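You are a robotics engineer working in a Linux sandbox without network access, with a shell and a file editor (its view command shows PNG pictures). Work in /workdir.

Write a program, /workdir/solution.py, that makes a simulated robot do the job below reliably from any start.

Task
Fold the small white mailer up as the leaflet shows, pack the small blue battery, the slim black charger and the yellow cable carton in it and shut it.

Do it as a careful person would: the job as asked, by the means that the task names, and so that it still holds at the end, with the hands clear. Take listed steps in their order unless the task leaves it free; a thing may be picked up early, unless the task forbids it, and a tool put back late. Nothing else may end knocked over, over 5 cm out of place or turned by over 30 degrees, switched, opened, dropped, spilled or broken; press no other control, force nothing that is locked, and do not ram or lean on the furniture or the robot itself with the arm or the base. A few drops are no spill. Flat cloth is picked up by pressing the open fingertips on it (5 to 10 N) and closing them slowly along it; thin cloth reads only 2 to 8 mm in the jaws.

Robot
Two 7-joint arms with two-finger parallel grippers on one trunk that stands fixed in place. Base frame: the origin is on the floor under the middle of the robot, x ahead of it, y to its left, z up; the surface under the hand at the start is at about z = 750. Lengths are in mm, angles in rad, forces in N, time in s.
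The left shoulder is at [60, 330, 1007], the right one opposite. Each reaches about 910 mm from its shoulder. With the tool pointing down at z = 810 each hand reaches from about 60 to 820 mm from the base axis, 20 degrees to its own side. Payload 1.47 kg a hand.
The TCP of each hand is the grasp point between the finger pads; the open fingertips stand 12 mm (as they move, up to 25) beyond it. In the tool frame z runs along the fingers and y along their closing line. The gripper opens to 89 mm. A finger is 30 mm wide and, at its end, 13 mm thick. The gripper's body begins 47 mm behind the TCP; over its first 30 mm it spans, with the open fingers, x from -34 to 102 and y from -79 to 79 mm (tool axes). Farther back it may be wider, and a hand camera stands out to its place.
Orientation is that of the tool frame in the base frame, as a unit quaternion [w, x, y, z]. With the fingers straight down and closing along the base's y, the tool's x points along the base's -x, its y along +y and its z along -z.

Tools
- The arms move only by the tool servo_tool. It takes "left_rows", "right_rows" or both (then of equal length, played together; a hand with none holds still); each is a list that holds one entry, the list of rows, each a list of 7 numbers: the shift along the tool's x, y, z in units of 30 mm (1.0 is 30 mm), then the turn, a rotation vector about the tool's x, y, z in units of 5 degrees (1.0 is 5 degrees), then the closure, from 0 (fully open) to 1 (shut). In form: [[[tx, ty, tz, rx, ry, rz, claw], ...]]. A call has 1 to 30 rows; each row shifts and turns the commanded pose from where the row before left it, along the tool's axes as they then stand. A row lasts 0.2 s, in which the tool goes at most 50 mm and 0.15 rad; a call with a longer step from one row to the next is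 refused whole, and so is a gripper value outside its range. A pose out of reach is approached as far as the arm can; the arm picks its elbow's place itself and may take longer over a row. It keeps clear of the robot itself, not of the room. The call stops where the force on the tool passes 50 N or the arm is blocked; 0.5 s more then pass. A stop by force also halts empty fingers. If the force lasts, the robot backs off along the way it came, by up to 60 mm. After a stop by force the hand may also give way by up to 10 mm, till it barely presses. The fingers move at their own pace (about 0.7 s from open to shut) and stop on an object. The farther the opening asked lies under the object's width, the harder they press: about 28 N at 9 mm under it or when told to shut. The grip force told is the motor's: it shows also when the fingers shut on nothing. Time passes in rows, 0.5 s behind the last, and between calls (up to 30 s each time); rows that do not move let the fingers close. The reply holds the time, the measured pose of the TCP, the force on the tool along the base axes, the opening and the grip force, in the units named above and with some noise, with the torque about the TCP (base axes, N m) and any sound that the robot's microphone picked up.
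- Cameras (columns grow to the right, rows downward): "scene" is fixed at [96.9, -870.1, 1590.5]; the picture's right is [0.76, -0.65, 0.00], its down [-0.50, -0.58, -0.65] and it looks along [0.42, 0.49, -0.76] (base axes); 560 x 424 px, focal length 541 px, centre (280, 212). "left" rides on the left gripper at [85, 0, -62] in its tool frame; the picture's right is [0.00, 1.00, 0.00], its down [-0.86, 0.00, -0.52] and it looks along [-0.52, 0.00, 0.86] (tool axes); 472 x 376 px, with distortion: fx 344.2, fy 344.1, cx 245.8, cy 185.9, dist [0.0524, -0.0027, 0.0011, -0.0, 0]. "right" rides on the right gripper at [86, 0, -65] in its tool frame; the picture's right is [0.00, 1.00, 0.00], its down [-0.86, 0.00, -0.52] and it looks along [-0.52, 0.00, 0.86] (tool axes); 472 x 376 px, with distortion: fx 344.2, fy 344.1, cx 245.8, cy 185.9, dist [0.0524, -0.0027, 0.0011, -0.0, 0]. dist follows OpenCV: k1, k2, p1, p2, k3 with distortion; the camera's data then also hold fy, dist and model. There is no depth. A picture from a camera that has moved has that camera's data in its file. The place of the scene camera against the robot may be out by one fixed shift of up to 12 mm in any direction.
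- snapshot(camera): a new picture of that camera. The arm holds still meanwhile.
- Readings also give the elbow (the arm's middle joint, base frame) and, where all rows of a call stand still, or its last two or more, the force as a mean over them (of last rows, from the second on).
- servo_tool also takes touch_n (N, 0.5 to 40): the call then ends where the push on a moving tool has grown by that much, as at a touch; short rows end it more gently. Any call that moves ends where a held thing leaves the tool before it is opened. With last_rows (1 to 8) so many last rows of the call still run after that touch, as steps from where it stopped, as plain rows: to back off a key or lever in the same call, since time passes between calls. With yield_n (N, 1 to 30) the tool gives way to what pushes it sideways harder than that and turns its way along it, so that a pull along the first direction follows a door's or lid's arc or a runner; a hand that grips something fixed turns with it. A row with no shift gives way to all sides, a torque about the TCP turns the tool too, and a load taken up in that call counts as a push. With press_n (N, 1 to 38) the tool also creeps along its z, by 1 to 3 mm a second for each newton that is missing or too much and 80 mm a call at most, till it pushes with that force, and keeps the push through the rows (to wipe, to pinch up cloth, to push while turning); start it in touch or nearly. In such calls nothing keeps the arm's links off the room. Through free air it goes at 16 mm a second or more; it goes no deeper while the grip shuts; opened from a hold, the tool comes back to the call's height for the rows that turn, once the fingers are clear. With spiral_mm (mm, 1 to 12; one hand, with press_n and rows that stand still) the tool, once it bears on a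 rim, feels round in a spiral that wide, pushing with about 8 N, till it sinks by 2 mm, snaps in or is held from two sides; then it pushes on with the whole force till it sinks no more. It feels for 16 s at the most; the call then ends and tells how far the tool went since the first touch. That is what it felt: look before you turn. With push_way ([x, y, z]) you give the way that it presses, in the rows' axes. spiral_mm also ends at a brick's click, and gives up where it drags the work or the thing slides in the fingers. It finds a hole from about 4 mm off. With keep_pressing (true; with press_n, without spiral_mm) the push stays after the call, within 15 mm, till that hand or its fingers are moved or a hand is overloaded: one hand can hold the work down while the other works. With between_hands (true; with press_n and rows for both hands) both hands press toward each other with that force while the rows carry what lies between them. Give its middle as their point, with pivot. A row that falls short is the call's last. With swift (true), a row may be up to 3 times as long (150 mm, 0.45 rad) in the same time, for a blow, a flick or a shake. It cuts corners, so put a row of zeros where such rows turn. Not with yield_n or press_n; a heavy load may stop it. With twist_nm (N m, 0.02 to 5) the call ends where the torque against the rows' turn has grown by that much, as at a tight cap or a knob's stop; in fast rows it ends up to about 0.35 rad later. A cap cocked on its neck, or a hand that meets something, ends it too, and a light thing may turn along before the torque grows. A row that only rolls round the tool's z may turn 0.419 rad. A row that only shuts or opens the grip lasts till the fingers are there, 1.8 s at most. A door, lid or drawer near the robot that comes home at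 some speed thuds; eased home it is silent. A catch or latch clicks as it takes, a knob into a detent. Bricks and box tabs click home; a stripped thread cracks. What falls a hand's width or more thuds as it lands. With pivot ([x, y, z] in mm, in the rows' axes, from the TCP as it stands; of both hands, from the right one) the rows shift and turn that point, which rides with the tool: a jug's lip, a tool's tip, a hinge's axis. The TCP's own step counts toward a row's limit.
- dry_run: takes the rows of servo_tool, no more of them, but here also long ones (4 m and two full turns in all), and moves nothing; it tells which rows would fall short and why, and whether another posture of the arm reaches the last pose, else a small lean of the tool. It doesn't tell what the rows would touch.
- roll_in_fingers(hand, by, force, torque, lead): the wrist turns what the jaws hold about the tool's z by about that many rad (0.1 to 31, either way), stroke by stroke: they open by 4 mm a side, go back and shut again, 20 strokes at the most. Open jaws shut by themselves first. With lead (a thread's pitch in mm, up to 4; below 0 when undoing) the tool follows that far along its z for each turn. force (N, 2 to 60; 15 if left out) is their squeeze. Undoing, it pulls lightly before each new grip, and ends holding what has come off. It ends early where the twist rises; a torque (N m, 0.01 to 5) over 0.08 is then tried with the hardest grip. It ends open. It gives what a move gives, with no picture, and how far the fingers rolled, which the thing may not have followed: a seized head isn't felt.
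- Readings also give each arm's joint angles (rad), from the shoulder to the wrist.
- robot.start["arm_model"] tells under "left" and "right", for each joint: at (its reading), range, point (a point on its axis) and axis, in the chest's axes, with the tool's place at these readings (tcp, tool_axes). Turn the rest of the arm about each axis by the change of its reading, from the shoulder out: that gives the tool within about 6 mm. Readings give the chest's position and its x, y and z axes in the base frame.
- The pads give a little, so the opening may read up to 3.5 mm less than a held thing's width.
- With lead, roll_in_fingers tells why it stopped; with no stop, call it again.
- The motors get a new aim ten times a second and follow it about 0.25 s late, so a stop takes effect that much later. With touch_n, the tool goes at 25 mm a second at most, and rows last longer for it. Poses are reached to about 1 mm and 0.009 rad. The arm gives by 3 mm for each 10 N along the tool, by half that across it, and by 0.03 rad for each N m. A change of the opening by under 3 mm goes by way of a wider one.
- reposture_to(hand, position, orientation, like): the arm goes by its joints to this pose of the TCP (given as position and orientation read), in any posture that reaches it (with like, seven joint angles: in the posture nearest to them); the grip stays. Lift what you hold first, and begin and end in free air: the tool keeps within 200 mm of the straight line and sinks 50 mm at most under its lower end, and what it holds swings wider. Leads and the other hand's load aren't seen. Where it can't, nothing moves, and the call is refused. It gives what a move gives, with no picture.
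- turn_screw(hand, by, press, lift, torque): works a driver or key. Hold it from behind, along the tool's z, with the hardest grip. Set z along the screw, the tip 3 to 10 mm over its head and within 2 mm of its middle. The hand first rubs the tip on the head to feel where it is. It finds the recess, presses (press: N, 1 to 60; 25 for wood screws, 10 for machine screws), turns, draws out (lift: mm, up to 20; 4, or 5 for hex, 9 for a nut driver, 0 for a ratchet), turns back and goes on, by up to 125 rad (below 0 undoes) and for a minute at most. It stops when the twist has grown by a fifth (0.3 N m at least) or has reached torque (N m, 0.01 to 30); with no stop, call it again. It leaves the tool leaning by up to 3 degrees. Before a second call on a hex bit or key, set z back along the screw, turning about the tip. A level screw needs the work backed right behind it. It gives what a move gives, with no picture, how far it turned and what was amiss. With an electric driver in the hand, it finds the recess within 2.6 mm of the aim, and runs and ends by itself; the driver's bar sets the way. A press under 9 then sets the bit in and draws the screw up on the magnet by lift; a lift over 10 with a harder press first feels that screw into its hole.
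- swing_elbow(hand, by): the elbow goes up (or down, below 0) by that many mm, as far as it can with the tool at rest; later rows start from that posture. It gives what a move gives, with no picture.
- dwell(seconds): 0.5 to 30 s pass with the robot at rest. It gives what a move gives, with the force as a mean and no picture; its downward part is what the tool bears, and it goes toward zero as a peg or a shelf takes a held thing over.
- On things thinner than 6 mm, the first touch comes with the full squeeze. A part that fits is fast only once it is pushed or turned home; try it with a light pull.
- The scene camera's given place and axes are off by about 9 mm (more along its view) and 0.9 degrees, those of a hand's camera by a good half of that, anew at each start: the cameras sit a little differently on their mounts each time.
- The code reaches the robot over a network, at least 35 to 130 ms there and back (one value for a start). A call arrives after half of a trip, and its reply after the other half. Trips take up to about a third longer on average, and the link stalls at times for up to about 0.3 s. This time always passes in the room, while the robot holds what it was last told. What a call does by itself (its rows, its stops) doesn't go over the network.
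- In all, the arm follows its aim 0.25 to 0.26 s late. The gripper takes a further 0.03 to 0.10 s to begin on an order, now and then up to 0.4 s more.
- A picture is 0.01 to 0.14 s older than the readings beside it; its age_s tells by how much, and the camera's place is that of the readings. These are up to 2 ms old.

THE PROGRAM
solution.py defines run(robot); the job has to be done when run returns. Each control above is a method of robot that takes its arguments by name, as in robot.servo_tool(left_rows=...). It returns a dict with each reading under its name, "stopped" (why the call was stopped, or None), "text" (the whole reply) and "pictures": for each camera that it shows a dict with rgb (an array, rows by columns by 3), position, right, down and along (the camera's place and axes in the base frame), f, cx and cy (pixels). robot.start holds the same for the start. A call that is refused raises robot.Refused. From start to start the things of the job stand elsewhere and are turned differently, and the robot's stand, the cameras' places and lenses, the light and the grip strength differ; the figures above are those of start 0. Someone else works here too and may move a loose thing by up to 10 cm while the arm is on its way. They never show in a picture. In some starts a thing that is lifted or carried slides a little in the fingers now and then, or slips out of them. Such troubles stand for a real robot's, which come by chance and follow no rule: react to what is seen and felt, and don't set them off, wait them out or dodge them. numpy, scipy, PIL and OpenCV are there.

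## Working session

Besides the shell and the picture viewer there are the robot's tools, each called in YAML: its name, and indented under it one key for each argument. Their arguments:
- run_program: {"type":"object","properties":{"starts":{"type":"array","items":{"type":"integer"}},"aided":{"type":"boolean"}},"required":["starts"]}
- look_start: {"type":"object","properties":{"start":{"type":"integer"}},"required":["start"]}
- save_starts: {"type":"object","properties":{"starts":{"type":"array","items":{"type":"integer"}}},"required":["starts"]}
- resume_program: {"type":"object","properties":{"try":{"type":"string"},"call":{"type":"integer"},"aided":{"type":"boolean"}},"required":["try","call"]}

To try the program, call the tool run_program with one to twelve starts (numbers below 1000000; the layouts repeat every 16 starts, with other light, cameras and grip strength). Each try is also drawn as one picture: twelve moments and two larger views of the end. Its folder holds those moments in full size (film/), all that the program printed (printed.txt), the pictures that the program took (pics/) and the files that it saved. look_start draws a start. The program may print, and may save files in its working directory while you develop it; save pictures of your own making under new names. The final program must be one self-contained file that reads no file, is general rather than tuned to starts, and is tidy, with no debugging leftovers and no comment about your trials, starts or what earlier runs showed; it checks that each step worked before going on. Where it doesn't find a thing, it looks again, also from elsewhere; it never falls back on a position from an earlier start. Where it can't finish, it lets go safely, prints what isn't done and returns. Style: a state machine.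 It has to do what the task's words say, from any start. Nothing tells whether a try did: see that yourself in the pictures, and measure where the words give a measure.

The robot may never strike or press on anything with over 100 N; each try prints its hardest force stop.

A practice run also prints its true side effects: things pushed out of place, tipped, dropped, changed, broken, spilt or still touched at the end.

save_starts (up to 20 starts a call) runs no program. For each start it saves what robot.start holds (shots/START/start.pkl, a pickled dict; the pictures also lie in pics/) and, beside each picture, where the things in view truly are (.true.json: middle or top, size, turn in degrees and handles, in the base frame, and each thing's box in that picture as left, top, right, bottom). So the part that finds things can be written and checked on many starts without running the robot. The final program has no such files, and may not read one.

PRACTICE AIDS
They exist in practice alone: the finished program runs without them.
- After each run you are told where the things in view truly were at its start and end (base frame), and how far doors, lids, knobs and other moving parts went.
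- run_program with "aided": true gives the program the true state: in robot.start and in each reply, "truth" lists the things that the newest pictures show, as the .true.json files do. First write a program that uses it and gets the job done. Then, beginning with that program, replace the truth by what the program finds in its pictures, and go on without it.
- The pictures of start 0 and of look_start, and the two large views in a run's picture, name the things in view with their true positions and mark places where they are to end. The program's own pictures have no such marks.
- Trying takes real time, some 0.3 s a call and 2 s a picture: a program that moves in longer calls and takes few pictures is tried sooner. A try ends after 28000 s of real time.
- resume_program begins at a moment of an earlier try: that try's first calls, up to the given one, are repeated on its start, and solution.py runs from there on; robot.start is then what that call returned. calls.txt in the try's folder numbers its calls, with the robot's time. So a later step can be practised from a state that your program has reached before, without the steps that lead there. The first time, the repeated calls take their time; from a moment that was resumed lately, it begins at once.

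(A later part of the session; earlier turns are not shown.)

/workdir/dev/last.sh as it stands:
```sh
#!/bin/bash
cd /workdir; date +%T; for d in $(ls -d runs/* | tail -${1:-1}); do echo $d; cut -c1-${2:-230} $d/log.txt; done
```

```bash
cd /workdir && dev/last.sh 1 260
```

```text
12:23:48
runs/051_start8
[0] start t=198.8 l: (-85.3 2.5 11.1) F(-1.6 -2.1 18.9) w3.1 r: (101.3 2.1 93.7) F(1.0 -0.5 -0.9) w0.0 lfe=90 riw=3 lbe=90 low=24 rwt=4 rlw=-8 lwt=1 row=87 rfe=89 liw=1 fw=93 M=[0. 0. 2.] y-90 t1
[1] eased t=199.8 l: (-85.4 2.5 11.3) F(0.2 0.3 6.5) w3.1 r: (101.2 2.1 93.7) F(1.1 -0.4 -0.5) w0.0 riw=3 lfe=90 lbe=90 low=24 rwt=4 rlw=-8 lwt=1 row=87 rfe=89 liw=1 fw=93 M=[0. 0. 3.] y-90 t1
[2] eased t=200.8 l: (-86.2 2.0 11.9) F(-0.7 -1.1 1.0) w2.9 r: (100.9 2.5 93.8) F(0.0 0.1 0.2) w0.0 lfe=90 riw=3 lbe=90 low=24 rwt=4 rlw=-8 lwt=1 row=87 rfe=89 liw=1 fw=93 M=[-1. -1.  3.] y-90 t1
[3] eased t=201.8 l: (-86.8 0.5 15.6) F(-0.3 -0.3 -1.2) w2.9 r: (101.3 2.4 93.9) F(0.7 -0.7 0.2) w0.0 riw=3 lfe=90 lbe=90 low=24 rwt=3 rlw=-7 lwt=1 row=87 rfe=89 liw=1 fw=92 M=[-2. -2.  6.] y-90 t1
[4] bent t=203.2 l: (-87.9 -0.1 14.8) F(-2.9 -0.6 -2.0) w2.9 r: (67.0 -5.7 86.7) F(2.2 1.5 1.4) w0.0 lfe=92 riw=15 lbe=91 low=30 rwt=42 lwt=1 rlw=-3 row=90 rfe=90 liw=1 l=-2 M=[-4. -5.  4.] y-91 t1
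[5] bent t=204.6 l: (-87.8 0.3 15.3) F(-2.6 0.2 -2.3) w2.9 r: (47.0 -6.3 73.7) F(1.8 0.1 2.7) w0.0 lfe=91 riw=23 lbe=91 low=30 rwt=67 lwt=1 row=90 rfe=90 rlw=-2 l=-2 liw=1 M=[-4. -4.  4.] y-91 t1
[6] opened t=206.4 l: (-86.8 0.8 15.7) F(-0.5 -0.2 -1.9) w2.9 r: (73.9 -6.9 67.7) F(0.3 1.0 1.7) w51.7 lfe=90 lbe=90 riw=17 low=28 rfe=87 lwt=1 rwt=100 rlw=-2 row=44 liw=1 fw=92 M=[-2. -3.  4.] y-91 t1
[7] over t=208.2 l: (-90.5 1.6 16.1) F(-7.2 0.5 -2.5) w3.9 r: (72.5 -5.0 63.2) F(11.9 -5.8 23.1) w45.9 lfe=92 riw=6 lbe=92 low=31 rfe=87 lwt=1 rwt=111 rlw=-1 row=42 liw=1 fw=92 M=[-8. -1.  4.] y-90 t1
[8] over t=210.2 l: (-92.4 1.5 15.5) F(-10.3 1.6 -2.7) w4.2 r: (79.3 -0.8 55.6) F(22.4 -4.4 31.2) w46.7 lfe=95 lbe=95 low=31 rwt=116 rfe=88 row=42 lwt=1 rlw=-1 fw=92 liw=1 M=[-11.   0.   3.] y-89 t1
[9] over t=212.2 l: (-86.6 0.8 16.1) F(-1.2 -0.5 -1.4) w2.9 r: (72.4 -5.2 32.9) F(-0.5 -0.1 6.0) w37.4 lfe=91 riw=13 lbe=91 rfe=88 low=31 row=42 rwt=104 lwt=1 rlw=-1 liw=1 fw=91 M=[-3. -3.  4.] y-91 t1
[10] squeezed t=213.4 l: (-86.2 0.8 16.0) F(1.5 0.1 -3.1) w2.9 r: (78.1 -5.1 27.4) F(-1.4 -0.1 4.9) w30.3 lfe=90 riw=14 rfe=86 lbe=90 low=30 row=35 rwt=106 lwt=1 rlw=-1 liw=1 fw=91 M=[-2. -3.  3.] y-91 t1
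[11] squeezed t=214.6 l: (-86.8 0.8 15.8) F(0.5 0.6 -2.8) w2.9 r: (84.4 -5.3 26.1) F(0.9 -0.4 4.6) w30.3 lfe=90 riw=14 rfe=86 lbe=90 low=30 row=31 rwt=108 lwt=1 rlw=-1 liw=1 fw=91 M=[-2. -3.  3.] y-91 t1
   ODD 12 ['stopped in row 2 (right hand): the held thing left the tool; the commanded pose is now the measured one'] 
[12] slip t=216.0 l: (-86.9 1.1 15.7) F(0.2 -1.1 -0.9) w2.9 r: (84.5 -5.4 26.3) F(-0.0 -0.2 1.7) w30.0 lfe=90 riw=14 rfe=86 lbe=90 low=30 row=31 rwt=108 lwt=1 rlw=-1 liw=1 fw=91 M=[-2. -2.  3.] y-91 t1
[13] squeezed t=217.2 l: (-87.1 0.7 14.7) F(0.6 -0.5 -1.8) w2.9 r: (84.3 -4.7 25.8) F(-0.5 -0.8 4.1) w30.5 lfe=90 riw=14 rfe=86 lbe=90 low=30 row=31 rwt=108 lwt=1 rlw=-1 liw=1 fw=91 M=[-2. -2.  3.] y-90 t1
   ODD 14 ['stopped in row 4 (right hand): the held thing left the tool; the commanded pose is now the measured one'] 
[14] slip t=223.6 l: (-87.2 0.8 14.6) F(0.8 -0.2 -0.9) w2.9 r: (83.7 -5.0 27.7) F(-0.7 0.2 1.2) w31.6 lfe=90 riw=14 rfe=86 lbe=90 low=30 row=30 rwt=109 lwt=1 rlw=-1 liw=1 fw=91 M=[-3. -2.  3.] y-90 t1
[15] opened t=224.8 l: (-86.9 -0.4 15.1) F(-1.2 -0.8 -2.4) w2.9 r: (80.0 -3.9 27.9) F(-0.0 -0.9 3.9) w38.4 lfe=90 rfe=90 lbe=90 low=30 riw=14 row=19 lwt=1 rwt=116 rlw=-1 liw=1 fw=91 M=[-2. -3.  3.] y-90 t1
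[16] clear t=226.2 l: (-86.5 -0.0 15.8) F(-0.3 -0.9 -1.0) w2.9 r: (82.9 -24.0 133.1) F(-0.2 0.8 0.5) w33.6 lfe=90 lbe=90 low=30 lwt=1 rlw=-1 liw=1 fw=91 llw=1 bw=91 riw=7 l=-1 M=[-2. -2.  5.] y-90 t0
```

```bash
cd /workdir && grep -h -E "down|rest|13[02] " runs/0{28,31,32,33,34,45,47,48,49}*/log.txt | cut -c1-250 | head -70; ls runs | tail -25 | tr '\n' ' '; head -30 runs/049*/log.txt | cut -c1-220
```

```text
[21] 130 t=29.2 l: (-5.6 12.4 8.0) F(0.3 3.7 29.8) w0.0 r: (50.3 -30.4 41.4) F(1.4 -3.3 1.1) w0.0 fw=129 M=[0. 1. 1.] y-89 t0
[22] down t=30.4 l: (-5.6 12.3 8.0) F(-0.5 2.3 29.9) w0.0 r: (49.6 -28.1 33.3) F(0.2 -0.9 7.3) w0.0 fw=137 rfe=-3 lfe=-3 M=[0. 1. 1.] y-89 t0
[23] down t=31.6 l: (-5.6 12.3 8.0) F(-0.0 3.4 28.8) w0.0 r: (48.9 -27.1 29.0) F(1.2 -1.7 10.0) w0.0 fw=141 rfe=-12 lfe=-12 M=[0. 1. 1.] y-89 t0
[24] down t=32.8 l: (-5.6 12.3 8.0) F(-0.6 3.3 29.4) w0.0 r: (49.0 -25.4 26.2) F(2.0 -1.7 13.2) w0.0 fw=145 rfe=-21 lfe=-21 M=[0. 1. 1.] y-89 t0
[25] down t=34.0 l: (-5.6 12.3 8.0) F(0.7 2.4 29.2) w0.0 r: (48.7 -23.6 23.0) F(2.4 -1.9 16.4) w0.0 fw=148 rfe=-31 lfe=-31 M=[0. 1. 1.] y-89 t0
[26] rest t=36.0 l: (-5.6 12.3 8.0) F(-0.1 3.3 29.5) w0.0 r: (51.0 -102.0 87.0) F(0.4 0.3 -0.5) w0.0 fw=82 rfe=-12 lfe=-12 M=[0. 1. 1.] y-89 t0
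[49] 132 t=78.1 l: (-173.0 -6.7 9.3) F(-0.1 -0.6 9.3) w0.0 r: (35.9 30.2 40.3) F(-0.5 1.7 0.7) w0.1 bw=108 l=2 lfe=-12 M=[ -1. -21.   1.] y-96 t0
[50] down t=79.3 l: (-173.0 -6.8 9.0) F(-0.1 -1.0 8.4) w0.0 r: (34.6 31.3 31.8) F(0.2 2.6 1.6) w0.1 bw=108 l=2 lfe=-12 M=[ -1. -23.   1.] y-96 t0
[51] down t=80.5 l: (-172.9 -6.9 9.0) F(-0.2 -1.0 8.6) w0.0 r: (35.7 30.9 26.2) F(-0.6 1.7 2.2) w0.1 bw=108 l=2 lfe=-12 M=[ -1. -25.   1.] y-97 t0
[52] down t=81.7 l: (-172.9 -6.9 9.0) F(0.1 -1.5 8.2) w0.0 r: (35.9 30.1 21.6) F(0.1 0.5 1.3) w0.1 bw=108 l=2 lfe=-12 M=[ -2. -27.   1.] y-98 t0
[53] down t=82.8 l: (-173.0 -6.9 9.0) F(-0.1 -1.2 7.5) w0.0 r: (36.4 28.9 17.2) F(1.0 1.0 0.5) w0.1 bw=108 l=3 lfe=-12 M=[ -2. -29.   1.] y-98 t0
[55] rest t=87.9 l: (-172.7 -7.0 9.0) F(0.2 -0.0 8.7) w0.0 r: (34.7 141.1 226.9) F(0.1 -0.2 0.3) w0.1 lfe=-12 tf=1 l=1 fw=80 bw=53 M=[ -4. -47.   1.] y-104 t0
[65] rest t=106.4 l: (-152.8 40.4 27.1) F(-0.3 -0.5 -0.6) w0.0 r: (48.0 -48.6 4.2) F(4.5 -3.4 18.5) w0.1 bw=39 fw=80 rfe=-12 lbe=77 M=[ -5. -45.   1.] y-104 t0
[12] 132 t=79.0 l: (-156.7 -1.6 8.3) F(-0.4 -1.8 32.6) w0.0 r: (-9.2 32.9 43.9) F(0.0 1.2 2.3) w0.0 lwt=-1 liw=1 bw=129 l=1 lfe=-11 fw=80 M=[ 1. -2.  1.] y-91 t0
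[13] down t=80.1 l: (-156.7 -1.6 8.3) F(-1.5 -0.4 30.9) w0.0 r: (-10.0 31.6 35.9) F(-0.1 2.1 4.5) w0.0 lwt=-1 liw=1 bw=136 l=1 lbe=-1 lfe=-11 fw=80 rbe=-1 M=[ 1. -2.  1.] y-91 t0
[14] down t=81.3 l: (-156.7 -1.6 8.3) F(-0.1 -0.3 31.8) w0.0 r: (-10.1 32.0 32.4) F(-0.4 2.3 7.6) w0.0 lwt=-1 bw=138 liw=1 lbe=-4 l=1 lfe=-11 fw=80 rbe=-4 M=[ 1. -2.  1.] y-91 t0
[15] down t=82.5 l: (-156.7 -1.6 8.3) F(-1.1 0.6 30.6) w0.0 r: (-10.5 32.2 29.3) F(1.1 2.8 12.9) w0.0 lwt=-1 bw=141 liw=1 lbe=-8 l=1 lfe=-11 fw=80 rbe=-8 M=[ 1. -2.  1.] y-91 t0
[16] down t=83.7 l: (-156.7 -1.6 8.3) F(-1.5 0.3 30.8) w0.0 r: (-10.7 32.4 26.9) F(2.6 2.8 15.8) w0.0 bw=143 lwt=-1 liw=1 lbe=-13 l=1 lfe=-11 fw=80 rbe=-13 M=[ 1. -2.  1.] y-91 t0
[18] rest t=88.0 l: (-156.4 -1.8 8.3) F(-0.8 -1.3 31.6) w0.0 r: (-11.8 142.1 226.8) F(-0.2 -0.2 -0.1) w0.0 lwt=-1 liw=1 lfe=-11 tf=1 l=1 fw=80 bw=78 M=[ 1. -5.  2.] y-92 t0
[10] 132 t=77.2 l: (-156.9 -1.3 8.3) F(-1.7 -2.7 30.0) w0.0 r: (-9.4 30.2 40.0) F(-0.3 1.5 2.3) w0.1 lwt=-1 liw=1 bw=132 l=1 lfe=-11 fw=80 M=[ 1. -4.  1.] y-92 t0
[11] down 141 t=78.4 l: (-156.9 -1.3 8.3) F(-1.5 -2.5 29.6) w0.0 r: (-9.1 26.7 37.0) F(0.6 6.1 3.6) w0.1 lwt=-1 liw=1 bw=137 l=1 lbe=-2 lfe=-11 fw=80 rbe=-2 M=[ 1. -4.  2.] y-92 t0
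[12] down 144 t=79.6 l: (-156.8 -1.3 8.3) F(-2.5 -2.4 28.8) w0.0 r: (-9.4 24.2 35.3) F(0.5 4.5 7.5) w0.1 lwt=-1 liw=1 bw=140 l=1 lbe=-6 lfe=-11 fw=80 rbe=-6 M=[ 1. -5.  1.] y-92 t0
[13] down 148 t=80.8 l: (-156.8 -1.3 8.3) F(-1.8 -2.4 29.1) w0.0 r: (-9.5 22.4 33.1) F(2.7 4.7 13.3) w0.1 lwt=-1 liw=1 bw=143 l=1 lbe=-12 lfe=-11 fw=80 rbe=-12 M=[ 1. -5.  1.] y-92 t0
[14] down 150 t=82.0 l: (-156.8 -1.3 8.3) F(-2.2 -2.2 28.8) w0.0 r: (-9.8 21.3 31.2) F(2.7 2.9 15.8) w0.1 lwt=-1 bw=145 liw=1 l=1 lbe=-18 lfe=-11 fw=80 rbe=-18 M=[ 1. -5.  1.] y-92 t0
[15] down 152 t=83.2 l: (-156.8 -1.3 8.3) F(-2.1 -2.2 28.9) w0.0 r: (-9.6 20.2 29.4) F(3.2 3.0 18.8) w0.1 lwt=-1 bw=148 liw=1 l=1 lbe=-24 fw=80 lfe=-11 rbe=-24 M=[ 1. -5.  1.] y-92 t0
[16] down 155 t=84.4 l: (-156.8 -1.3 8.3) F(-3.2 -1.7 29.2) w0.0 r: (-9.9 19.7 27.3) F(5.9 2.0 23.8) w0.1 lwt=-1 bw=150 liw=1 l=1 lbe=-30 fw=80 lfe=-11 rbe=-30 M=[ 1. -5.  1.] y-92 t0
[17] down 157 t=85.6 l: (-156.8 -1.3 8.3) F(-2.4 -2.3 28.5) w0.0 r: (-10.6 19.5 25.2) F(7.1 1.7 28.6) w0.1 lwt=-1 bw=152 liw=1 lbe=-39 fw=75 lfe=-11 rbe=-39 M=[ 1. -5.  1.] y-92 t0
[19] rest t=89.9 l: (-156.7 -1.4 8.3) F(-2.2 -3.1 29.1) w0.0 r: (-11.0 142.4 227.4) F(1.0 -0.0 -1.2) w0.1 lwt=-1 liw=1 lfe=-11 lbe=-16 tf=1 l=2 bw=87 fw=74 M=[ 1. -5.  2.] y-92 t0
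[36] rest t=116.5 l: (-144.4 -20.6 25.6) F(-0.5 0.6 0.6) w0.0 r: (51.3 -51.7 8.1) F(0.8 1.1 14.2) w2.7 lwt=-1 liw=1 fw=89 rfe=-11 lfe=76 lbe=-16 bw=83 rbe=-16 M=[ 0. -1.  2.] y-90 t0
[42] rest t=125.2 l: (-144.8 19.4 28.9) F(-0.2 0.4 -0.8) w0.0 r: (51.7 -51.9 7.9) F(2.5 1.5 13.9) w3.2 liw=1 fw=89 rfe=-11 lbe=71 lfe=76 llw=1 bw=83 rbe=-16 M=[1. 0. 2.] y-90 t0
[7] rest t=134.7 l: (-222.7 -14.1 66.6) F(-0.6 -0.3 0.9) w0.0 r: (51.2 -51.5 7.6) F(-0.7 -2.9 20.8) w2.8 fw=89 rfe=-11 bw=75 rbe=-16 lfe=76 M=[1. 0. 2.] y-90 t0
[30] rest t=169.7 l: (-49.6 -51.2 31.9) F(-2.9 -2.7 25.1) w2.9 r: (146.0 -22.0 26.5) F(0.1 -0.2 -0.8) w0.0 lfe=76 fw=90 rfe=81 lbe=71 rbe=-15 bw=76 llw=1 M=[1. 1. 2.] y-90 t0
[36] rest t=178.4 l: (-49.5 -51.2 31.7) F(-2.0 -2.6 22.3) w2.7 r: (149.1 24.5 27.2) F(-0.5 -0.3 -0.4) w0.0 lfe=76 fw=90 rbe=71 rfe=81 lbe=71 bw=77 llw=1 M=[1. 1. 2.] y-90 t0
[43] rest t=189.4 l: (-50.0 -51.4 32.0) F(-0.6 -2.4 21.4) w2.8 r: (224.4 -12.3 66.7) F(-0.6 -0.2 0.0) w0.0 lfe=76 fw=90 lbe=71 bw=74 rfe=81 row=1 llw=1 rbe=70 M=[1. 0. 2.] y-90 t0
[47] down t=196.2 l: (-51.0 -47.6 31.1) F(-2.3 0.4 21.3) w4.1 r: (84.0 6.9 40.7) F(8.0 -4.0 35.4) w3.2 rfe=87 lfe=76 rbe=83 fw=88 lbe=71 bw=92 M=[-4.  8.  1.] y-86 t0
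[7] rest t=135.4 l: (-222.7 -13.9 67.0) F(0.5 0.1 0.4) w0.0 r: (51.3 -51.5 7.2) F(-1.6 -0.2 15.7) w2.8 fw=89 rfe=-11 liw=1 row=1 rwt=1 bw=75 rbe=-16 lfe=84 low=40 riw=1 l=1 M=[1. 0. 2.] y-90 t0
[28] rest t=170.5 l: (-51.5 -52.9 31.5) F(0.1 0.7 2.4) w2.5 r: (147.2 -18.6 24.2) F(0.1 -0.2 -0.8) w0.1 rwt=1 riw=1 lfe=80 fw=90 rfe=76 low=21 lbe=71 rbe=-14 bw=77 liw=1 llw=1 M=[ 1. -2.  2.] y-90 t0
[34] rest t=179.8 l: (-51.3 -52.9 31.5) F(0.2 0.1 2.7) w2.8 r: (146.7 24.6 28.3) F(0.1 -1.1 -0.5) w0.1 rwt=1 riw=1 lfe=80 fw=90 rbe=71 low=23 rfe=76 lbe=71 bw=76 liw=1 llw=1 M=[ 1. -2.  1.] y-90 t0
[41] rest t=191.6 l: (-50.2 -50.5 30.9) F(-2.3 -1.9 20.8) w3.1 r: (224.0 -11.9 66.9) F(0.0 0.3 0.0) w0.1 lfe=80 fw=90 riw=-1 low=22 lbe=71 rwt=38 bw=76 liw=1 row=4 llw=1 rfe=76 rbe=71 M=[1. 2. 2.] y-90 t0
[7] rest t=136.2 l: (-225.8 -12.7 68.8) F(-0.3 0.5 0.0) w0.0 r: (51.5 -52.6 7.5) F(-0.4 -0.1 8.8) w2.9 fw=82 rfe=-11 liw=1 row=1 rwt=1 bw=75 rbe=-17 lfe=77 low=41 riw=1 l=1 M=[ 1. -0.  2.] y-90 t0
[29] rest t=171.4 l: (-85.4 4.9 28.8) F(-1.1 -0.9 9.4) w3.1 r: (148.8 -22.0 26.7) F(-0.4 0.3 0.4) w0.0 lfe=91 riw=1 lbe=91 rwt=1 low=31 row=1 rfe=74 liw=1 fw=83 llw=1 bw=76 rbe=-17 M=[-1. -2.  1.] y-91 t0
[35] rest t=180.0 l: (-85.1 4.4 28.9) F(-0.7 -1.0 10.1) w3.1 r: (148.6 24.3 28.9) F(0.3 0.1 -0.9) w0.0 lfe=91 lbe=91 low=31 riw=1 rwt=1 rbe=74 liw=1 fw=83 rfe=74 llw=1 bw=76 M=[-1. -3.  1.] y-91 t0
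[41] rest t=190.6 l: (-85.0 5.8 28.7) F(0.2 -0.6 9.6) w3.1 r: (227.1 -7.5 71.2) F(-0.6 -0.2 -0.3) w0.0 lfe=88 lbe=88 low=31 riw=1 liw=1 llw=1 fw=84 bw=76 rwt=1 l=1 row=41 rfe=78 M=[ 2. -0.  2.] y-90 t0
[44] down t=195.6 l: (-85.2 5.9 28.1) F(-0.9 1.0 21.4) w3.1 r: (98.5 -0.8 94.3) F(0.9 -0.1 0.0) w0.0 riw=4 lfe=88 lbe=89 low=31 rwt=5 row=89 rfe=89 liw=1 rbe=89 llw=1 fw=84 M=[1. 1. 3.] y-89 t1
[45] down t=196.8 l: (-87.8 2.9 19.5) F(1.3 2.9 18.8) w3.1 r: (98.4 -0.5 94.3) F(0.6 -0.4 0.6) w0.0 riw=3 lfe=89 lbe=89 low=31 rwt=4 row=87 liw=1 rbe=89 rfe=89 fw=92 llw=1 M=[-2. -3.  2.] y-90 t1
[46] down t=198.0 l: (-87.8 1.4 15.0) F(3.5 4.6 27.2) w3.1 r: (98.6 -0.7 94.3) F(-0.1 -0.3 -1.1) w0.0 riw=3 lfe=89 lbe=89 low=31 rwt=4 row=87 liw=1 rbe=89 rfe=89 fw=93 llw=1 M=[-2. -3.  3.] y-90 t1
[47] down t=199.0 l: (-87.6 0.6 11.5) F(2.4 0.3 30.2) w3.1 r: (98.5 -0.8 94.2) F(0.5 -0.3 -0.6) w0.0 riw=3 lfe=89 lbe=89 low=24 rwt=4 rlw=-3 row=87 rfe=89 rbe=89 liw=1 llw=1 fw=93 M=[-2. -3.  3.] y-90 t1
027_start8 028_start8 029_start8 030_start8 031_start8 032_start8 033_start8 034_start9 035_start8 036_start8 037_start8 038_start8 039_start8 040_start8 041_start8 042_start8 043_start8 044_start8 045_start8 046_start8 047_start8 048_start8 049_start8 050_start8 051_start8 [2] aloft t=127.9 l: (-254.4 -11.1 19.7) F(0.1 -0.2 1.0) w0.0 r: (54.8 -52.6 16.8) F(0.4 -1.3 0.5) w2.9 fw=83 rfe=-11 row=7 rwt=2 bw=82 rbe=-17 lfe=76 riw=1 l=1 M=[ 4. -1. 19.] y-90 t10
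[3] under t=128.9 l: (-205.1 -11.1 16.8) F(0.7 -0.5 0.1) w0.0 r: (54.8 -52.4 17.2) F(0.8 0.1 -0.1) w2.9 fw=83 rfe=-11 row=7 rwt=2 bw=82 rbe=-17 lfe=76 riw=1 l=1 M=[ 4. -1. 20.] y-90 t10
[4] lifted t=130.5 l: (-195.5 -11.3 39.4) F(-1.0 -0.5 0.0) w0.0 r: (51.9 -51.8 11.5) F(0.8 -0.8 0.7) w2.9 liw=7 fw=81 rfe=-11 row=1 low=20 rwt=1 bw=82 lfe=76 rbe=-17 lbe=71 riw=1 M=[2. 0. 4.] y-90 t2
[5] held t=131.7 l: (-197.4 -10.2 39.2) F(0.3 -0.2 -1.2) w0.0 r: (51.1 -52.4 7.6) F(-1.0 0.3 7.9) w3.3 liw=6 fw=82 rfe=-11 row=1 low=21 rwt=1 bw=82 rbe=-17 lfe=76 lbe=71 riw=1 M=[ 1. -0.  2.] y-90 t0
[6] raised t=134.0 l: (-90.1 -9.6 84.0) F(-1.8 -0.4 0.0) w0.0 r: (51.5 -52.6 7.5) F(-0.6 -0.7 8.4) w2.9 liw=6 fw=82 rfe=-11 low=90 lfe=90 lbe=90 row=1 llw=1 rwt=1 bw=75 rbe=-17 l=1 M=[ 1. -0.  2.] y-90 t0
[7] rest t=136.2 l: (-225.8 -12.7 68.8) F(-0.3 0.5 0.0) w0.0 r: (51.5 -52.6 7.5) F(-0.4 -0.1 8.8) w2.9 fw=82 rfe=-11 liw=1 row=1 rwt=1 bw=75 rbe=-17 lfe=77 low=41 riw=1 l=1 M=[ 1. -0.  2.] y-90 t0
[9] around t=141.5 l: (-85.6 5.8 27.6) F(-0.1 -0.4 1.2) w43.7 r: (51.6 -52.5 7.3) F(-0.5 -0.5 7.0) w2.9 lfe=76 low=31 lbe=71 fw=82 rfe=-11 liw=1 row=1 llw=1 bw=75 rwt=1 rbe=-17 l=1 M=[ 1. -0.  2.] y-90 t0
[10] pinched t=143.8 l: (-83.2 5.5 29.4) F(-0.7 0.2 2.2) w3.5 r: (51.6 -52.4 7.3) F(-0.4 -0.4 8.8) w2.9 lfe=90 lbe=90 low=31 fw=82 rfe=-11 liw=1 row=1 llw=1 bw=75 rwt=1 l=1 rbe=-17 M=[ 1. -0.  1.] y-90 t0
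[11] opened t=146.2 l: (-83.2 5.4 29.4) F(0.2 0.2 2.7) w3.5 r: (53.4 -54.3 6.1) F(0.9 -0.6 0.4) w34.1 lfe=90 lbe=90 low=31 rfe=-11 fw=82 liw=1 row=1 llw=1 bw=75 rwt=1 l=1 rbe=-17 M=[ 2. -0.  1.] y-90 t0
[12] clear t=147.7 l: (-83.1 5.3 29.4) F(-0.7 -0.8 3.4) w3.5 r: (70.8 -68.6 113.5) F(-0.3 -0.1 0.4) w34.1 lfe=90 lbe=90 low=31 liw=1 llw=1 fw=82 bw=75 rfe=-11 l=1 row=1 rwt=1 M=[ 2. -0.  1.] y-90 t0
   swing right [   3. -420. 1282.]
[16] shifted t=152.8 l: (-84.3 7.5 32.9) F(-0.1 -0.1 -1.0) w3.0 r: (321.5 -32.1 170.0) F(0.7 0.1 0.3) w0.0 lfe=90 lbe=90 low=31 liw=1 llw=1 fw=82 bw=75 l=1 tf=1 rfe=-11 rbe=-17 M=[1. 2. 5.] y-90 t0
[18] clamped t=154.8 l: (-84.7 5.5 29.3) F(0.6 1.6 7.3) w3.1 r: (321.6 -31.7 170.1) F(-1.8 -0.7 0.1) w0.0 lfe=89 lbe=89 low=31 liw=1 llw=1 fw=83 bw=75 l=1 tf=1 rfe=-11 rbe=-17 M=[ 1. -0.  2.] y-90 t0
   swing right [ -21. -419. 1281.]
   swing right [ -44. -368. 1283.]
   swing right [ -34. -387. 1281.]
[25] behind t=164.8 l: (-84.8 5.0 29.0) F(-0.2 0.2 8.7) w3.1 r: (118.5 -91.9 26.7) F(0.2 0.1 -0.8) w0.0 lfe=89 lbe=89 low=31 rfe=-11 liw=1 rwt=1 llw=1 row=1 fw=83 bw=75 riw=1 l=1 M=[ 1. -0.  2.] y-90 t0
[26] ear 48 t=166.3 l: (-85.3 5.3 28.9) F(0.4 0.3 8.5) w3.1 r: (119.5 -36.7 23.0) F(0.8 -0.7 0.5) w0.0 lfe=88 rfe=41 lbe=89 low=31 rwt=1 row=1 riw=1 liw=1 llw=1 fw=83 bw=75 rbe=-17 M=[1. 3. 2.] y-87 t1
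[27] ear 96 t=167.9 l: (-85.5 5.3 28.9) F(-1.3 0.6 8.6) w3.1 r: (89.7 -17.6 25.7) F(1.3 -0.6 -0.8) w0.0 rfe=101 lfe=88 lbe=89 row=1 low=31 rwt=1 liw=1 riw=1 rbe=-17 llw=1 fw=83 bw=75 M=[1. 4. 3.] y-87 t1
[28] ear 152 t=169.5 l: (-85.3 4.9 28.8) F(-0.9 0.4 9.1) w3.1 r: (58.8 -26.8 26.2) F(1.4 0.4 -0.9) w0.0 rfe=146 lfe=91 lbe=91 low=31 row=1 rwt=1 fw=83 liw=1 rbe=-17 llw=1 bw=76 riw=1 M=[-1. -2.  2.] y-91 t0
[29] rest t=171.4 l: (-85.4 4.9 28.8) F(-1.1 -0.9 9.4) w3.1 r: (148.8 -22.0 26.7) F(-0.4 0.3 0.4) w0.0 lfe=91 riw=1 lbe=91 rwt=1 low=31 row=1 rfe=74 liw=1 fw=83 llw=1 bw=76 rbe=-17 M=[-1. -2.  1.] y-91 t0
[31] behind t=173.3 l: (-85.2 4.7 28.7) F(0.0 1.1 7.6) w3.1 r: (113.3 92.1 25.8) F(0.0 0.7 -0.3) w0.0 lfe=91 rbe=-17 lbe=91 low=31 liw=1 row=1 rwt=1 fw=83 llw=1 bw=76 riw=1 M=[-1. -2.  2.] y-91 t0
[32] ear 48 t=174.9 l: (-84.4 4.0 28.9) F(-1.0 -1.5 10.2) w3.1 r: (113.4 39.1 29.0) F(1.5 1.3 -1.2) w0.0 rbe=45 lfe=92 lbe=90 low=31 row=1 rwt=1 riw=1 liw=1 rfe=74 fw=83 llw=1 M=[-1. -6.  1.] y-93 t0
[33] ear 96 t=176.5 l: (-84.5 4.0 28.9) F(0.3 -0.4 7.7) w3.1 r: (87.3 20.0 30.1) F(2.2 0.8 -1.0) w0.0 rbe=100 lfe=92 lbe=90 low=31 row=1 rfe=74 rwt=1 liw=1 riw=1 fw=83 llw=1 M=[-1. -6.  2.] y-93 t0
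[34] ear 152 t=178.1 l: (-85.1 4.4 28.9) F(-0.1 -1.1 7.6) w3.1 r: (62.1 27.2 29.5) F(0.9 -0.3 0.0) w0.0 rbe=145 lfe=91 lbe=91 low=31 rfe=84 rwt=1 liw=1 bw=76 fw=83 llw=1 M=[-1. -3.  2.] y-92 t0
[35] rest t=180.0 l: (-85.1 4.4 28.9) F(-0.7 -1.0 10.1) w3.1 r: (148.6 24.3 28.9) F(0.3 0.1 -0.9) w0.0 lfe=91 lbe=91 low=31 riw=1 rwt=1 rbe=74 liw=1 fw=83 rfe=74 llw=1 bw=76 M=[-1. -3.  1.] y-91 t0
[36] aloft t=182.2 l: (-86.4 3.6 70.1) F(0.1 -0.4 -0.4) w3.1 r: (251.1 -12.5 15.8) F(0.1 -0.9 -0.4) w0.0 lfe=90 lbe=90 low=31 riw=1 liw=1 fw=83 llw=1 bw=76 rwt=1 l=1 rfe=74 M=[-2. -3. 43.] y-91 t1
[37] under t=183.2 l: (-86.0 3.8 70.3) F(-0.4 -0.3 -1.6) w3.1 r: (205.4 -13.4 18.7) F(-0.2 0.6 -0.2) w0.0 lfe=90 riw=1 lbe=90 low=31 rwt=1 liw=1 fw=83 llw=1 bw=76 row=1 l=1 rfe=74 M=[-2. -2. 43.] y-91 t0
[38] lifted t=184.9 l: (-85.6 4.1 29.2) F(-0.8 -0.3 1.6) w3.1 r: (195.9 -9.5 42.8) F(0.6 0.6 -1.7) w0.0 lfe=90 riw=6 lbe=90 low=31 rwt=7 liw=1 fw=83 llw=1 row=21 bw=76 rfe=74 l=1 M=[ 0. -1.  4.] y-90 t1
[39] held t=186.1 l: (-84.7 5.5 28.7) F(0.3 -0.9 10.3) w3.1 r: (198.1 -8.3 42.9) F(0.8 0.6 -0.7) w0.0 lfe=88 riw=6 lbe=89 low=31 rwt=7 liw=1 llw=1 fw=83 row=20 bw=76 rfe=74 l=1 M=[ 2. -0.  4.] y-90 t2
```

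```bash
cd /workdir
sed -n '36,100p' runs/049_start8/calls.txt | cut -c1-150; cat runs/042*/log.txt | cut -c1-250; cat runs/045*/log.txt | head -30 | cut -c1-220
```

```text
36 54.3 s servo_tool
37 55.9 s servo_tool
38 57.6 s servo_tool
39 57.0 s servo_tool
40 58.4 s servo_tool
41 59.2 s servo_tool
42 60.8 s servo_tool
43 62.2 s servo_tool
44 63.2 s servo_tool
45 65.8 s servo_tool
46 69.2 s servo_tool
47 70.6 s servo_tool
48 75.4 s servo_tool
49 77.2 s servo_tool
50 78.4 s servo_tool
51 79.6 s servo_tool
52 80.8 s servo_tool
53 82.0 s servo_tool
54 83.2 s servo_tool
55 84.4 s servo_tool
56 85.6 s servo_tool
57 87.8 s servo_tool
58 89.9 s servo_tool
59 91.7 s servo_tool
60 94.6 s servo_tool
61 96.0 s servo_tool
62 97.3 s servo_tool
63 99.0 s servo_tool
64 100.7 s servo_tool
65 101.7 s servo_tool
66 102.7 s servo_tool
67 103.7 s swing_elbow
68 104.8 s servo_tool
69 106.5 s swing_elbow
70 108.9 s servo_tool
71 109.9 s servo_tool
72 111.5 s servo_tool
73 113.1 s servo_tool
74 114.7 s servo_tool
75 116.5 s servo_tool
76 117.5 s servo_tool
77 118.5 s servo_tool
78 120.1 s servo_tool
79 121.7 s servo_tool
80 123.3 s servo_tool
81 123.6 s servo_tool
82 125.6 s servo_tool
83 127.9 s servo_tool
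84 128.9 s servo_tool
85 130.5 s servo_tool
86 131.7 s servo_tool
87 134.0 s servo_tool
88 136.2 s servo_tool
89 139.3 s servo_tool
90 141.5 s servo_tool
91 143.8 s servo_tool
92 146.2 s servo_tool
93 147.7 s servo_tool
94 148.7 s swing_elbow
95 150.0 s servo_tool
96 151.0 s servo_tool
97 152.8 s servo_tool
98 153.8 s servo_tool
99 154.8 s servo_tool
100 155.8 s swing_elbow
[2] shifted t=138.0 l: (-308.2 -22.0 57.6) F(-0.0 -0.4 -0.5) w0.0 r: (49.0 -52.5 9.7) F(-0.4 0.2 0.6) w3.2 fw=88 rfe=-11 row=1 bw=72 rbe=-1 liw=30 l=1 lwt=1 M=[ 1. -1.  3.] y-90 t1
[4] clamped t=139.9 l: (-308.3 -22.2 57.7) F(-0.7 0.1 -0.3) w0.0 r: (50.0 -54.8 6.6) F(-0.0 -2.4 15.9) w3.2 fw=89 rfe=-11 row=1 bw=72 rbe=-1 liw=30 l=1 lwt=1 M=[ 2. -3.  2.] y-90 t0
[5] behind t=142.4 l: (-231.6 -6.8 16.6) F(0.5 -0.1 0.5) w0.0 r: (49.9 -54.8 6.6) F(-0.2 -1.3 16.8) w3.2 fw=89 rfe=-11 liw=30 row=1 lwt=1 bw=72 rbe=-1 l=1 M=[ 2. -3.  2.] y-90 t0
[6] scoop t=145.2 l: (-140.5 -10.4 11.8) F(-1.8 -1.7 -0.5) w0.0 r: (52.4 -53.5 6.3) F(5.1 0.5 16.3) w3.3 lwt=3 liw=30 low=29 fw=89 rfe=-11 bw=72 rbe=-1 M=[ 5. -1.  1.] y-91 t0
[7] raised t=149.5 l: (-94.1 -8.0 44.2) F(-1.9 -0.2 -0.3) w0.0 r: (52.2 -53.4 6.1) F(4.8 0.5 16.1) w3.3 lwt=1 low=84 fw=89 rfe=-11 liw=30 bw=69 rbe=-1 l=1 M=[ 5. -1.  2.] y-91 t0
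[8] opened t=151.3 l: (-74.9 -8.7 76.1) F(-1.0 -1.0 0.1) w58.6 r: (52.0 -53.6 6.0) F(3.8 1.1 14.4) w3.3 lwt=4 liw=37 fw=89 low=90 rfe=-11 bw=69 rbe=-1 l=1 M=[ 4. -2.  1.] y-90 t0
[10] over t=152.8 l: (-70.7 -7.9 72.5) F(-0.9 0.2 0.9) w49.5 r: (51.9 -53.6 5.9) F(2.7 0.7 14.4) w2.7 lwt=8 liw=53 fw=89 rfe=-11 low=90 lbe=90 bw=69 rbe=-1 l=1 M=[ 4. -2.  1.] y-90 t0
[12] over t=154.7 l: (-69.3 -8.7 58.2) F(0.2 0.9 2.3) w41.0 r: (51.8 -53.9 6.0) F(3.4 1.2 13.3) w2.7 lwt=13 liw=96 low=90 fw=89 rfe=-11 lbe=89 bw=69 rbe=-1 l=1 M=[ 4. -2.  2.] y-90 t0
[14] over t=157.0 l: (-70.5 -8.5 26.7) F(2.6 -0.1 2.8) w32.4 r: (51.7 -53.9 5.8) F(3.2 1.0 12.7) w2.7 liw=129 lwt=20 low=90 fw=89 rfe=-11 lbe=90 bw=69 rbe=-1 l=1 M=[ 4. -2.  1.] y-90 t0
[16] squeezed t=158.3 l: (-76.3 -9.0 23.6) F(4.8 -1.7 2.0) w21.6 r: (50.5 -54.1 5.7) F(-0.9 1.1 11.4) w2.7 liw=125 low=90 lwt=38 fw=89 lbe=90 rfe=-11 bw=69 rbe=-1 l=1 M=[ 3. -2.  1.] y-90 t0
[17] squeezed t=160.0 l: (-81.0 -8.7 22.4) F(4.2 -0.6 0.2) w13.9 r: (49.7 -54.3 5.7) F(-1.6 0.4 11.2) w2.7 liw=123 low=90 lwt=50 fw=89 lbe=90 rfe=-11 bw=69 rbe=-1 l=1 M=[ 2. -3.  1.] y-90 t0
[18] squeezed t=162.0 l: (-82.7 -9.0 22.0) F(5.0 -0.9 0.5) w10.3 r: (49.6 -54.4 5.6) F(-2.1 1.0 9.3) w2.7 liw=123 low=90 lwt=55 fw=89 lbe=90 rfe=-11 bw=69 rbe=-1 l=1 M=[ 2. -3.  1.] y-90 t0
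[19] opened t=164.1 l: (-84.7 -9.0 24.7) F(1.0 0.5 0.2) w36.2 r: (48.9 -54.8 5.6) F(-3.3 1.4 8.9) w2.7 liw=117 low=90 lwt=45 fw=89 lbe=89 rfe=-11 bw=69 rbe=-1 l=1 M=[ 1. -3.  1.] y-90 t0
[20] clear t=165.3 l: (-84.8 -8.2 109.7) F(-0.4 -0.9 -0.6) w36.2 r: (49.3 -54.8 5.6) F(-2.6 0.1 9.9) w2.7 fw=89 rfe=-11 liw=71 lwt=27 low=51 lbe=73 bw=69 rbe=-1 l=1 M=[ 1. -3.  2.] y-90 t0
[3] touch t=60.8 l: (-157.0 -0.9 9.2) F(-0.4 -0.5 1.7) w0.0 fw=90 low=-1 rfe=-11 lfe=-11 bw=18 M=[1. 1. 3.] y-90 t0
[6] released t=65.8 l: (-157.2 -0.9 8.4) F(-3.1 -2.1 29.5) w0.0 r: (52.8 -59.9 91.2) F(-0.1 -0.2 0.0) w41.6 lwt=-1 liw=1 lfe=-11 fw=80 rfe=-11 bw=18 M=[1. 1. 2.] y-90 t0
[8] behind t=70.6 l: (-157.1 -0.8 8.4) F(-2.8 -1.6 28.5) w0.0 r: (-10.2 288.3 55.4) F(-0.3 0.5 0.0) w0.1 lwt=-1 liw=1 lfe=-11 fw=80 bw=18 M=[1. 1. 2.] y-90 t0
[9] 118 t=75.4 l: (-156.9 -1.3 8.3) F(-2.7 -3.2 29.2) w0.0 r: (-8.9 -20.6 168.5) F(0.3 0.5 0.5) w0.1 tf=3 lwt=-1 liw=1 lfe=-11 l=9 fw=80 bw=111 M=[ 1. -4.  2.] y-92 t0
[10] 132 t=77.2 l: (-156.9 -1.3 8.3) F(-1.7 -2.7 30.0) w0.0 r: (-9.4 30.2 40.0) F(-0.3 1.5 2.3) w0.1 lwt=-1 liw=1 bw=132 l=1 lfe=-11 fw=80 M=[ 1. -4.  1.] y-92 t0
[11] down 141 t=78.4 l: (-156.9 -1.3 8.3) F(-1.5 -2.5 29.6) w0.0 r: (-9.1 26.7 37.0) F(0.6 6.1 3.6) w0.1 lwt=-1 liw=1 bw=137 l=1 lbe=-2 lfe=-11 fw=80 rbe=-2 M=[ 1. -4.  2.] y-92 t0
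[12] down 144 t=79.6 l: (-156.8 -1.3 8.3) F(-2.5 -2.4 28.8) w0.0 r: (-9.4 24.2 35.3) F(0.5 4.5 7.5) w0.1 lwt=-1 liw=1 bw=140 l=1 lbe=-6 lfe=-11 fw=80 rbe=-6 M=[ 1. -5.  1.] y-92 t0
[13] down 148 t=80.8 l: (-156.8 -1.3 8.3) F(-1.8 -2.4 29.1) w0.0 r: (-9.5 22.4 33.1) F(2.7 4.7 13.3) w0.1 lwt=-1 liw=1 bw=143 l=1 lbe=-12 lfe=-11 fw=80 rbe=-12 M=[ 1. -5.  1.] y-92 t0
[14] down 150 t=82.0 l: (-156.8 -1.3 8.3) F(-2.2 -2.2 28.8) w0.0 r: (-9.8 21.3 31.2) F(2.7 2.9 15.8) w0.1 lwt=-1 bw=145 liw=1 l=1 lbe=-18 lfe=-11 fw=80 rbe=-18 M=[ 1. -5.  1.] y-92 t0
[15] down 152 t=83.2 l: (-156.8 -1.3 8.3) F(-2.1 -2.2 28.9) w0.0 r: (-9.6 20.2 29.4) F(3.2 3.0 18.8) w0.1 lwt=-1 bw=148 liw=1 l=1 lbe=-24 fw=80 lfe=-11 rbe=-24 M=[ 1. -5.  1.] y-92 t0
[16] down 155 t=84.4 l: (-156.8 -1.3 8.3) F(-3.2 -1.7 29.2) w0.0 r: (-9.9 19.7 27.3) F(5.9 2.0 23.8) w0.1 lwt=-1 bw=150 liw=1 l=1 lbe=-30 fw=80 lfe=-11 rbe=-30 M=[ 1. -5.  1.] y-92 t0
[17] down 157 t=85.6 l: (-156.8 -1.3 8.3) F(-2.4 -2.3 28.5) w0.0 r: (-10.6 19.5 25.2) F(7.1 1.7 28.6) w0.1 lwt=-1 bw=152 liw=1 lbe=-39 fw=75 lfe=-11 rbe=-39 M=[ 1. -5.  1.] y-92 t0
[19] rest t=89.9 l: (-156.7 -1.4 8.3) F(-2.2 -3.1 29.1) w0.0 r: (-11.0 142.4 227.4) F(1.0 -0.0 -1.2) w0.1 lwt=-1 liw=1 lfe=-11 lbe=-16 tf=1 l=2 bw=87 fw=74 M=[ 1. -5.  2.] y-92 t0
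[21] pinched t=94.6 l: (-156.7 -0.8 8.3) F(-1.7 -1.7 29.1) w0.0 r: (51.1 -52.8 8.9) F(2.6 -3.7 3.8) w3.5 lwt=-1 liw=1 fw=90 rfe=-11 lfe=-11 lbe=-16 bw=87 rbe=-16 M=[ 1. -1.  1.] y-91 t0
[22] clamped t=96.0 l: (-156.7 0.4 8.3) F(-1.7 -1.9 28.0) w0.0 r: (51.1 -51.6 8.8) F(0.3 -2.8 18.1) w3.5 lwt=-1 liw=1 fw=90 rfe=-11 lfe=-11 lbe=-16 bw=87 rbe=-16 M=[1. 0. 1.] y-91 t0
[25] shifted t=100.7 l: (-251.7 -6.2 59.4) F(0.3 -1.2 0.5) w0.0 r: (50.0 -52.0 9.9) F(0.1 0.9 -0.3) w2.7 fw=90 rfe=-11 liw=1 bw=83 rbe=-16 lwt=-1 l=1 lfe=-11 M=[-1. -1.  2.] y-90 t0
[27] clamped t=102.7 l: (-251.3 -5.1 59.5) F(-0.4 0.0 1.1) w0.0 r: (51.1 -51.6 8.6) F(-0.7 -0.6 13.0) w2.7 fw=90 rfe=-11 liw=1 bw=83 rbe=-16 lwt=-1 l=1 lfe=-11 M=[ 0. -1.  1.] y-90 t0
   swing left [  70.  394. 1297.]
   ELBOW [59.2, 448.8, 1278.9]
   swing left [  46.  337. 1305.]
[32] behind t=109.9 l: (-118.2 -84.6 25.3) F(0.2 0.7 -0.5) w0.0 r: (51.3 -51.7 8.3) F(0.6 1.7 13.1) w2.7 lfe=-11 fw=89 rfe=-11 lwt=-1 liw=1 bw=83 rbe=-16 M=[ 0. -1.  2.] y-90 t0
[33] ear 48 t=111.5 l: (-119.7 -34.5 25.4) F(-1.3 -1.3 -0.5) w0.0 r: (51.2 -51.5 8.2) F(0.4 0.7 14.4) w2.7 lfe=45 lwt=-1 fw=89 rfe=-11 liw=1 lbe=-16 bw=83 rbe=-16 M=[0. 0. 2.] y-90 t0
[34] ear 96 t=113.1 l: (-92.4 -16.1 27.6) F(-0.9 -0.1 0.3) w0.0 r: (51.2 -51.5 8.2) F(0.8 1.3 13.3) w2.7 lfe=90 fw=89 rfe=-11 lwt=-1 lbe=-16 liw=1 bw=83 rbe=-16 M=[0. 0. 1.] y-90 t0
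[35] ear 152 t=114.7 l: (-61.8 -26.4 27.2) F(-2.2 1.5 -0.6) w0.0 r: (51.3 -51.7 8.1) F(-0.2 0.8 12.5) w2.7 lfe=151 fw=89 rfe=-11 lwt=-1 lbe=-16 liw=1 bw=83 rbe=-16 M=[ 0. -1.  2.] y-90 t0
[36] rest t=116.5 l: (-144.4 -20.6 25.6) F(-0.5 0.6 0.6) w0.0 r: (51.3 -51.7 8.1) F(0.8 1.1 14.2) w2.7 lwt=-1 liw=1 fw=89 rfe=-11 lfe=76 lbe=-16 bw=83 rbe=-16 M=[ 0. -1.  2.] y-90 t0
[38] behind t=118.5 l: (-118.4 84.6 26.8) F(0.3 -0.2 -0.5) w0.0 r: (50.8 -51.9 8.1) F(1.4 0.2 14.1) w2.7 lbe=-16 fw=89 rfe=-11 lwt=-1 liw=1 bw=83 rbe=-16 lfe=76 M=[ 0. -1.  2.] y-90 t0
[39] ear 48 t=120.1 l: (-114.6 33.8 29.4) F(-1.8 -0.2 -0.5) w0.0 r: (50.8 -52.0 8.1) F(0.2 0.1 12.5) w3.2 lbe=42 fw=90 rfe=-11 lwt=-1 liw=1 lfe=76 bw=91 rbe=-16 M=[ 0. -1.  2.] y-90 t1
[40] ear 96 t=121.7 l: (-88.2 17.8 27.7) F(-1.4 0.8 -0.4) w0.0 r: (50.9 -52.1 8.0) F(0.1 0.1 13.5) w3.2 lbe=99 lfe=76 fw=89 rfe=-11 liw=1 bw=93 rbe=-16 M=[ 0. -1.  2.] y-90 t0
[41] ear 152 t=123.3 l: (-64.4 25.6 30.2) F(-7.6 0.0 3.3) w0.0 r: (51.8 -51.3 8.0) F(1.0 1.7 13.9) w3.2 lbe=141 lfe=76 fw=89 rfe=-11 llw=2 bw=88 liw=1 l=1 M=[3. 2. 1.] y-92 t0
[42] rest t=125.2 l: (-144.8 19.4 28.9) F(-0.2 0.4 -0.8) w0.0 r: (51.7 -51.9 7.9) F(2.5 1.5 13.9) w3.2 liw=1 fw=89 rfe=-11 lbe=71 lfe=76 llw=1 bw=83 rbe=-16 M=[1. 0. 2.] y-90 t0
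```

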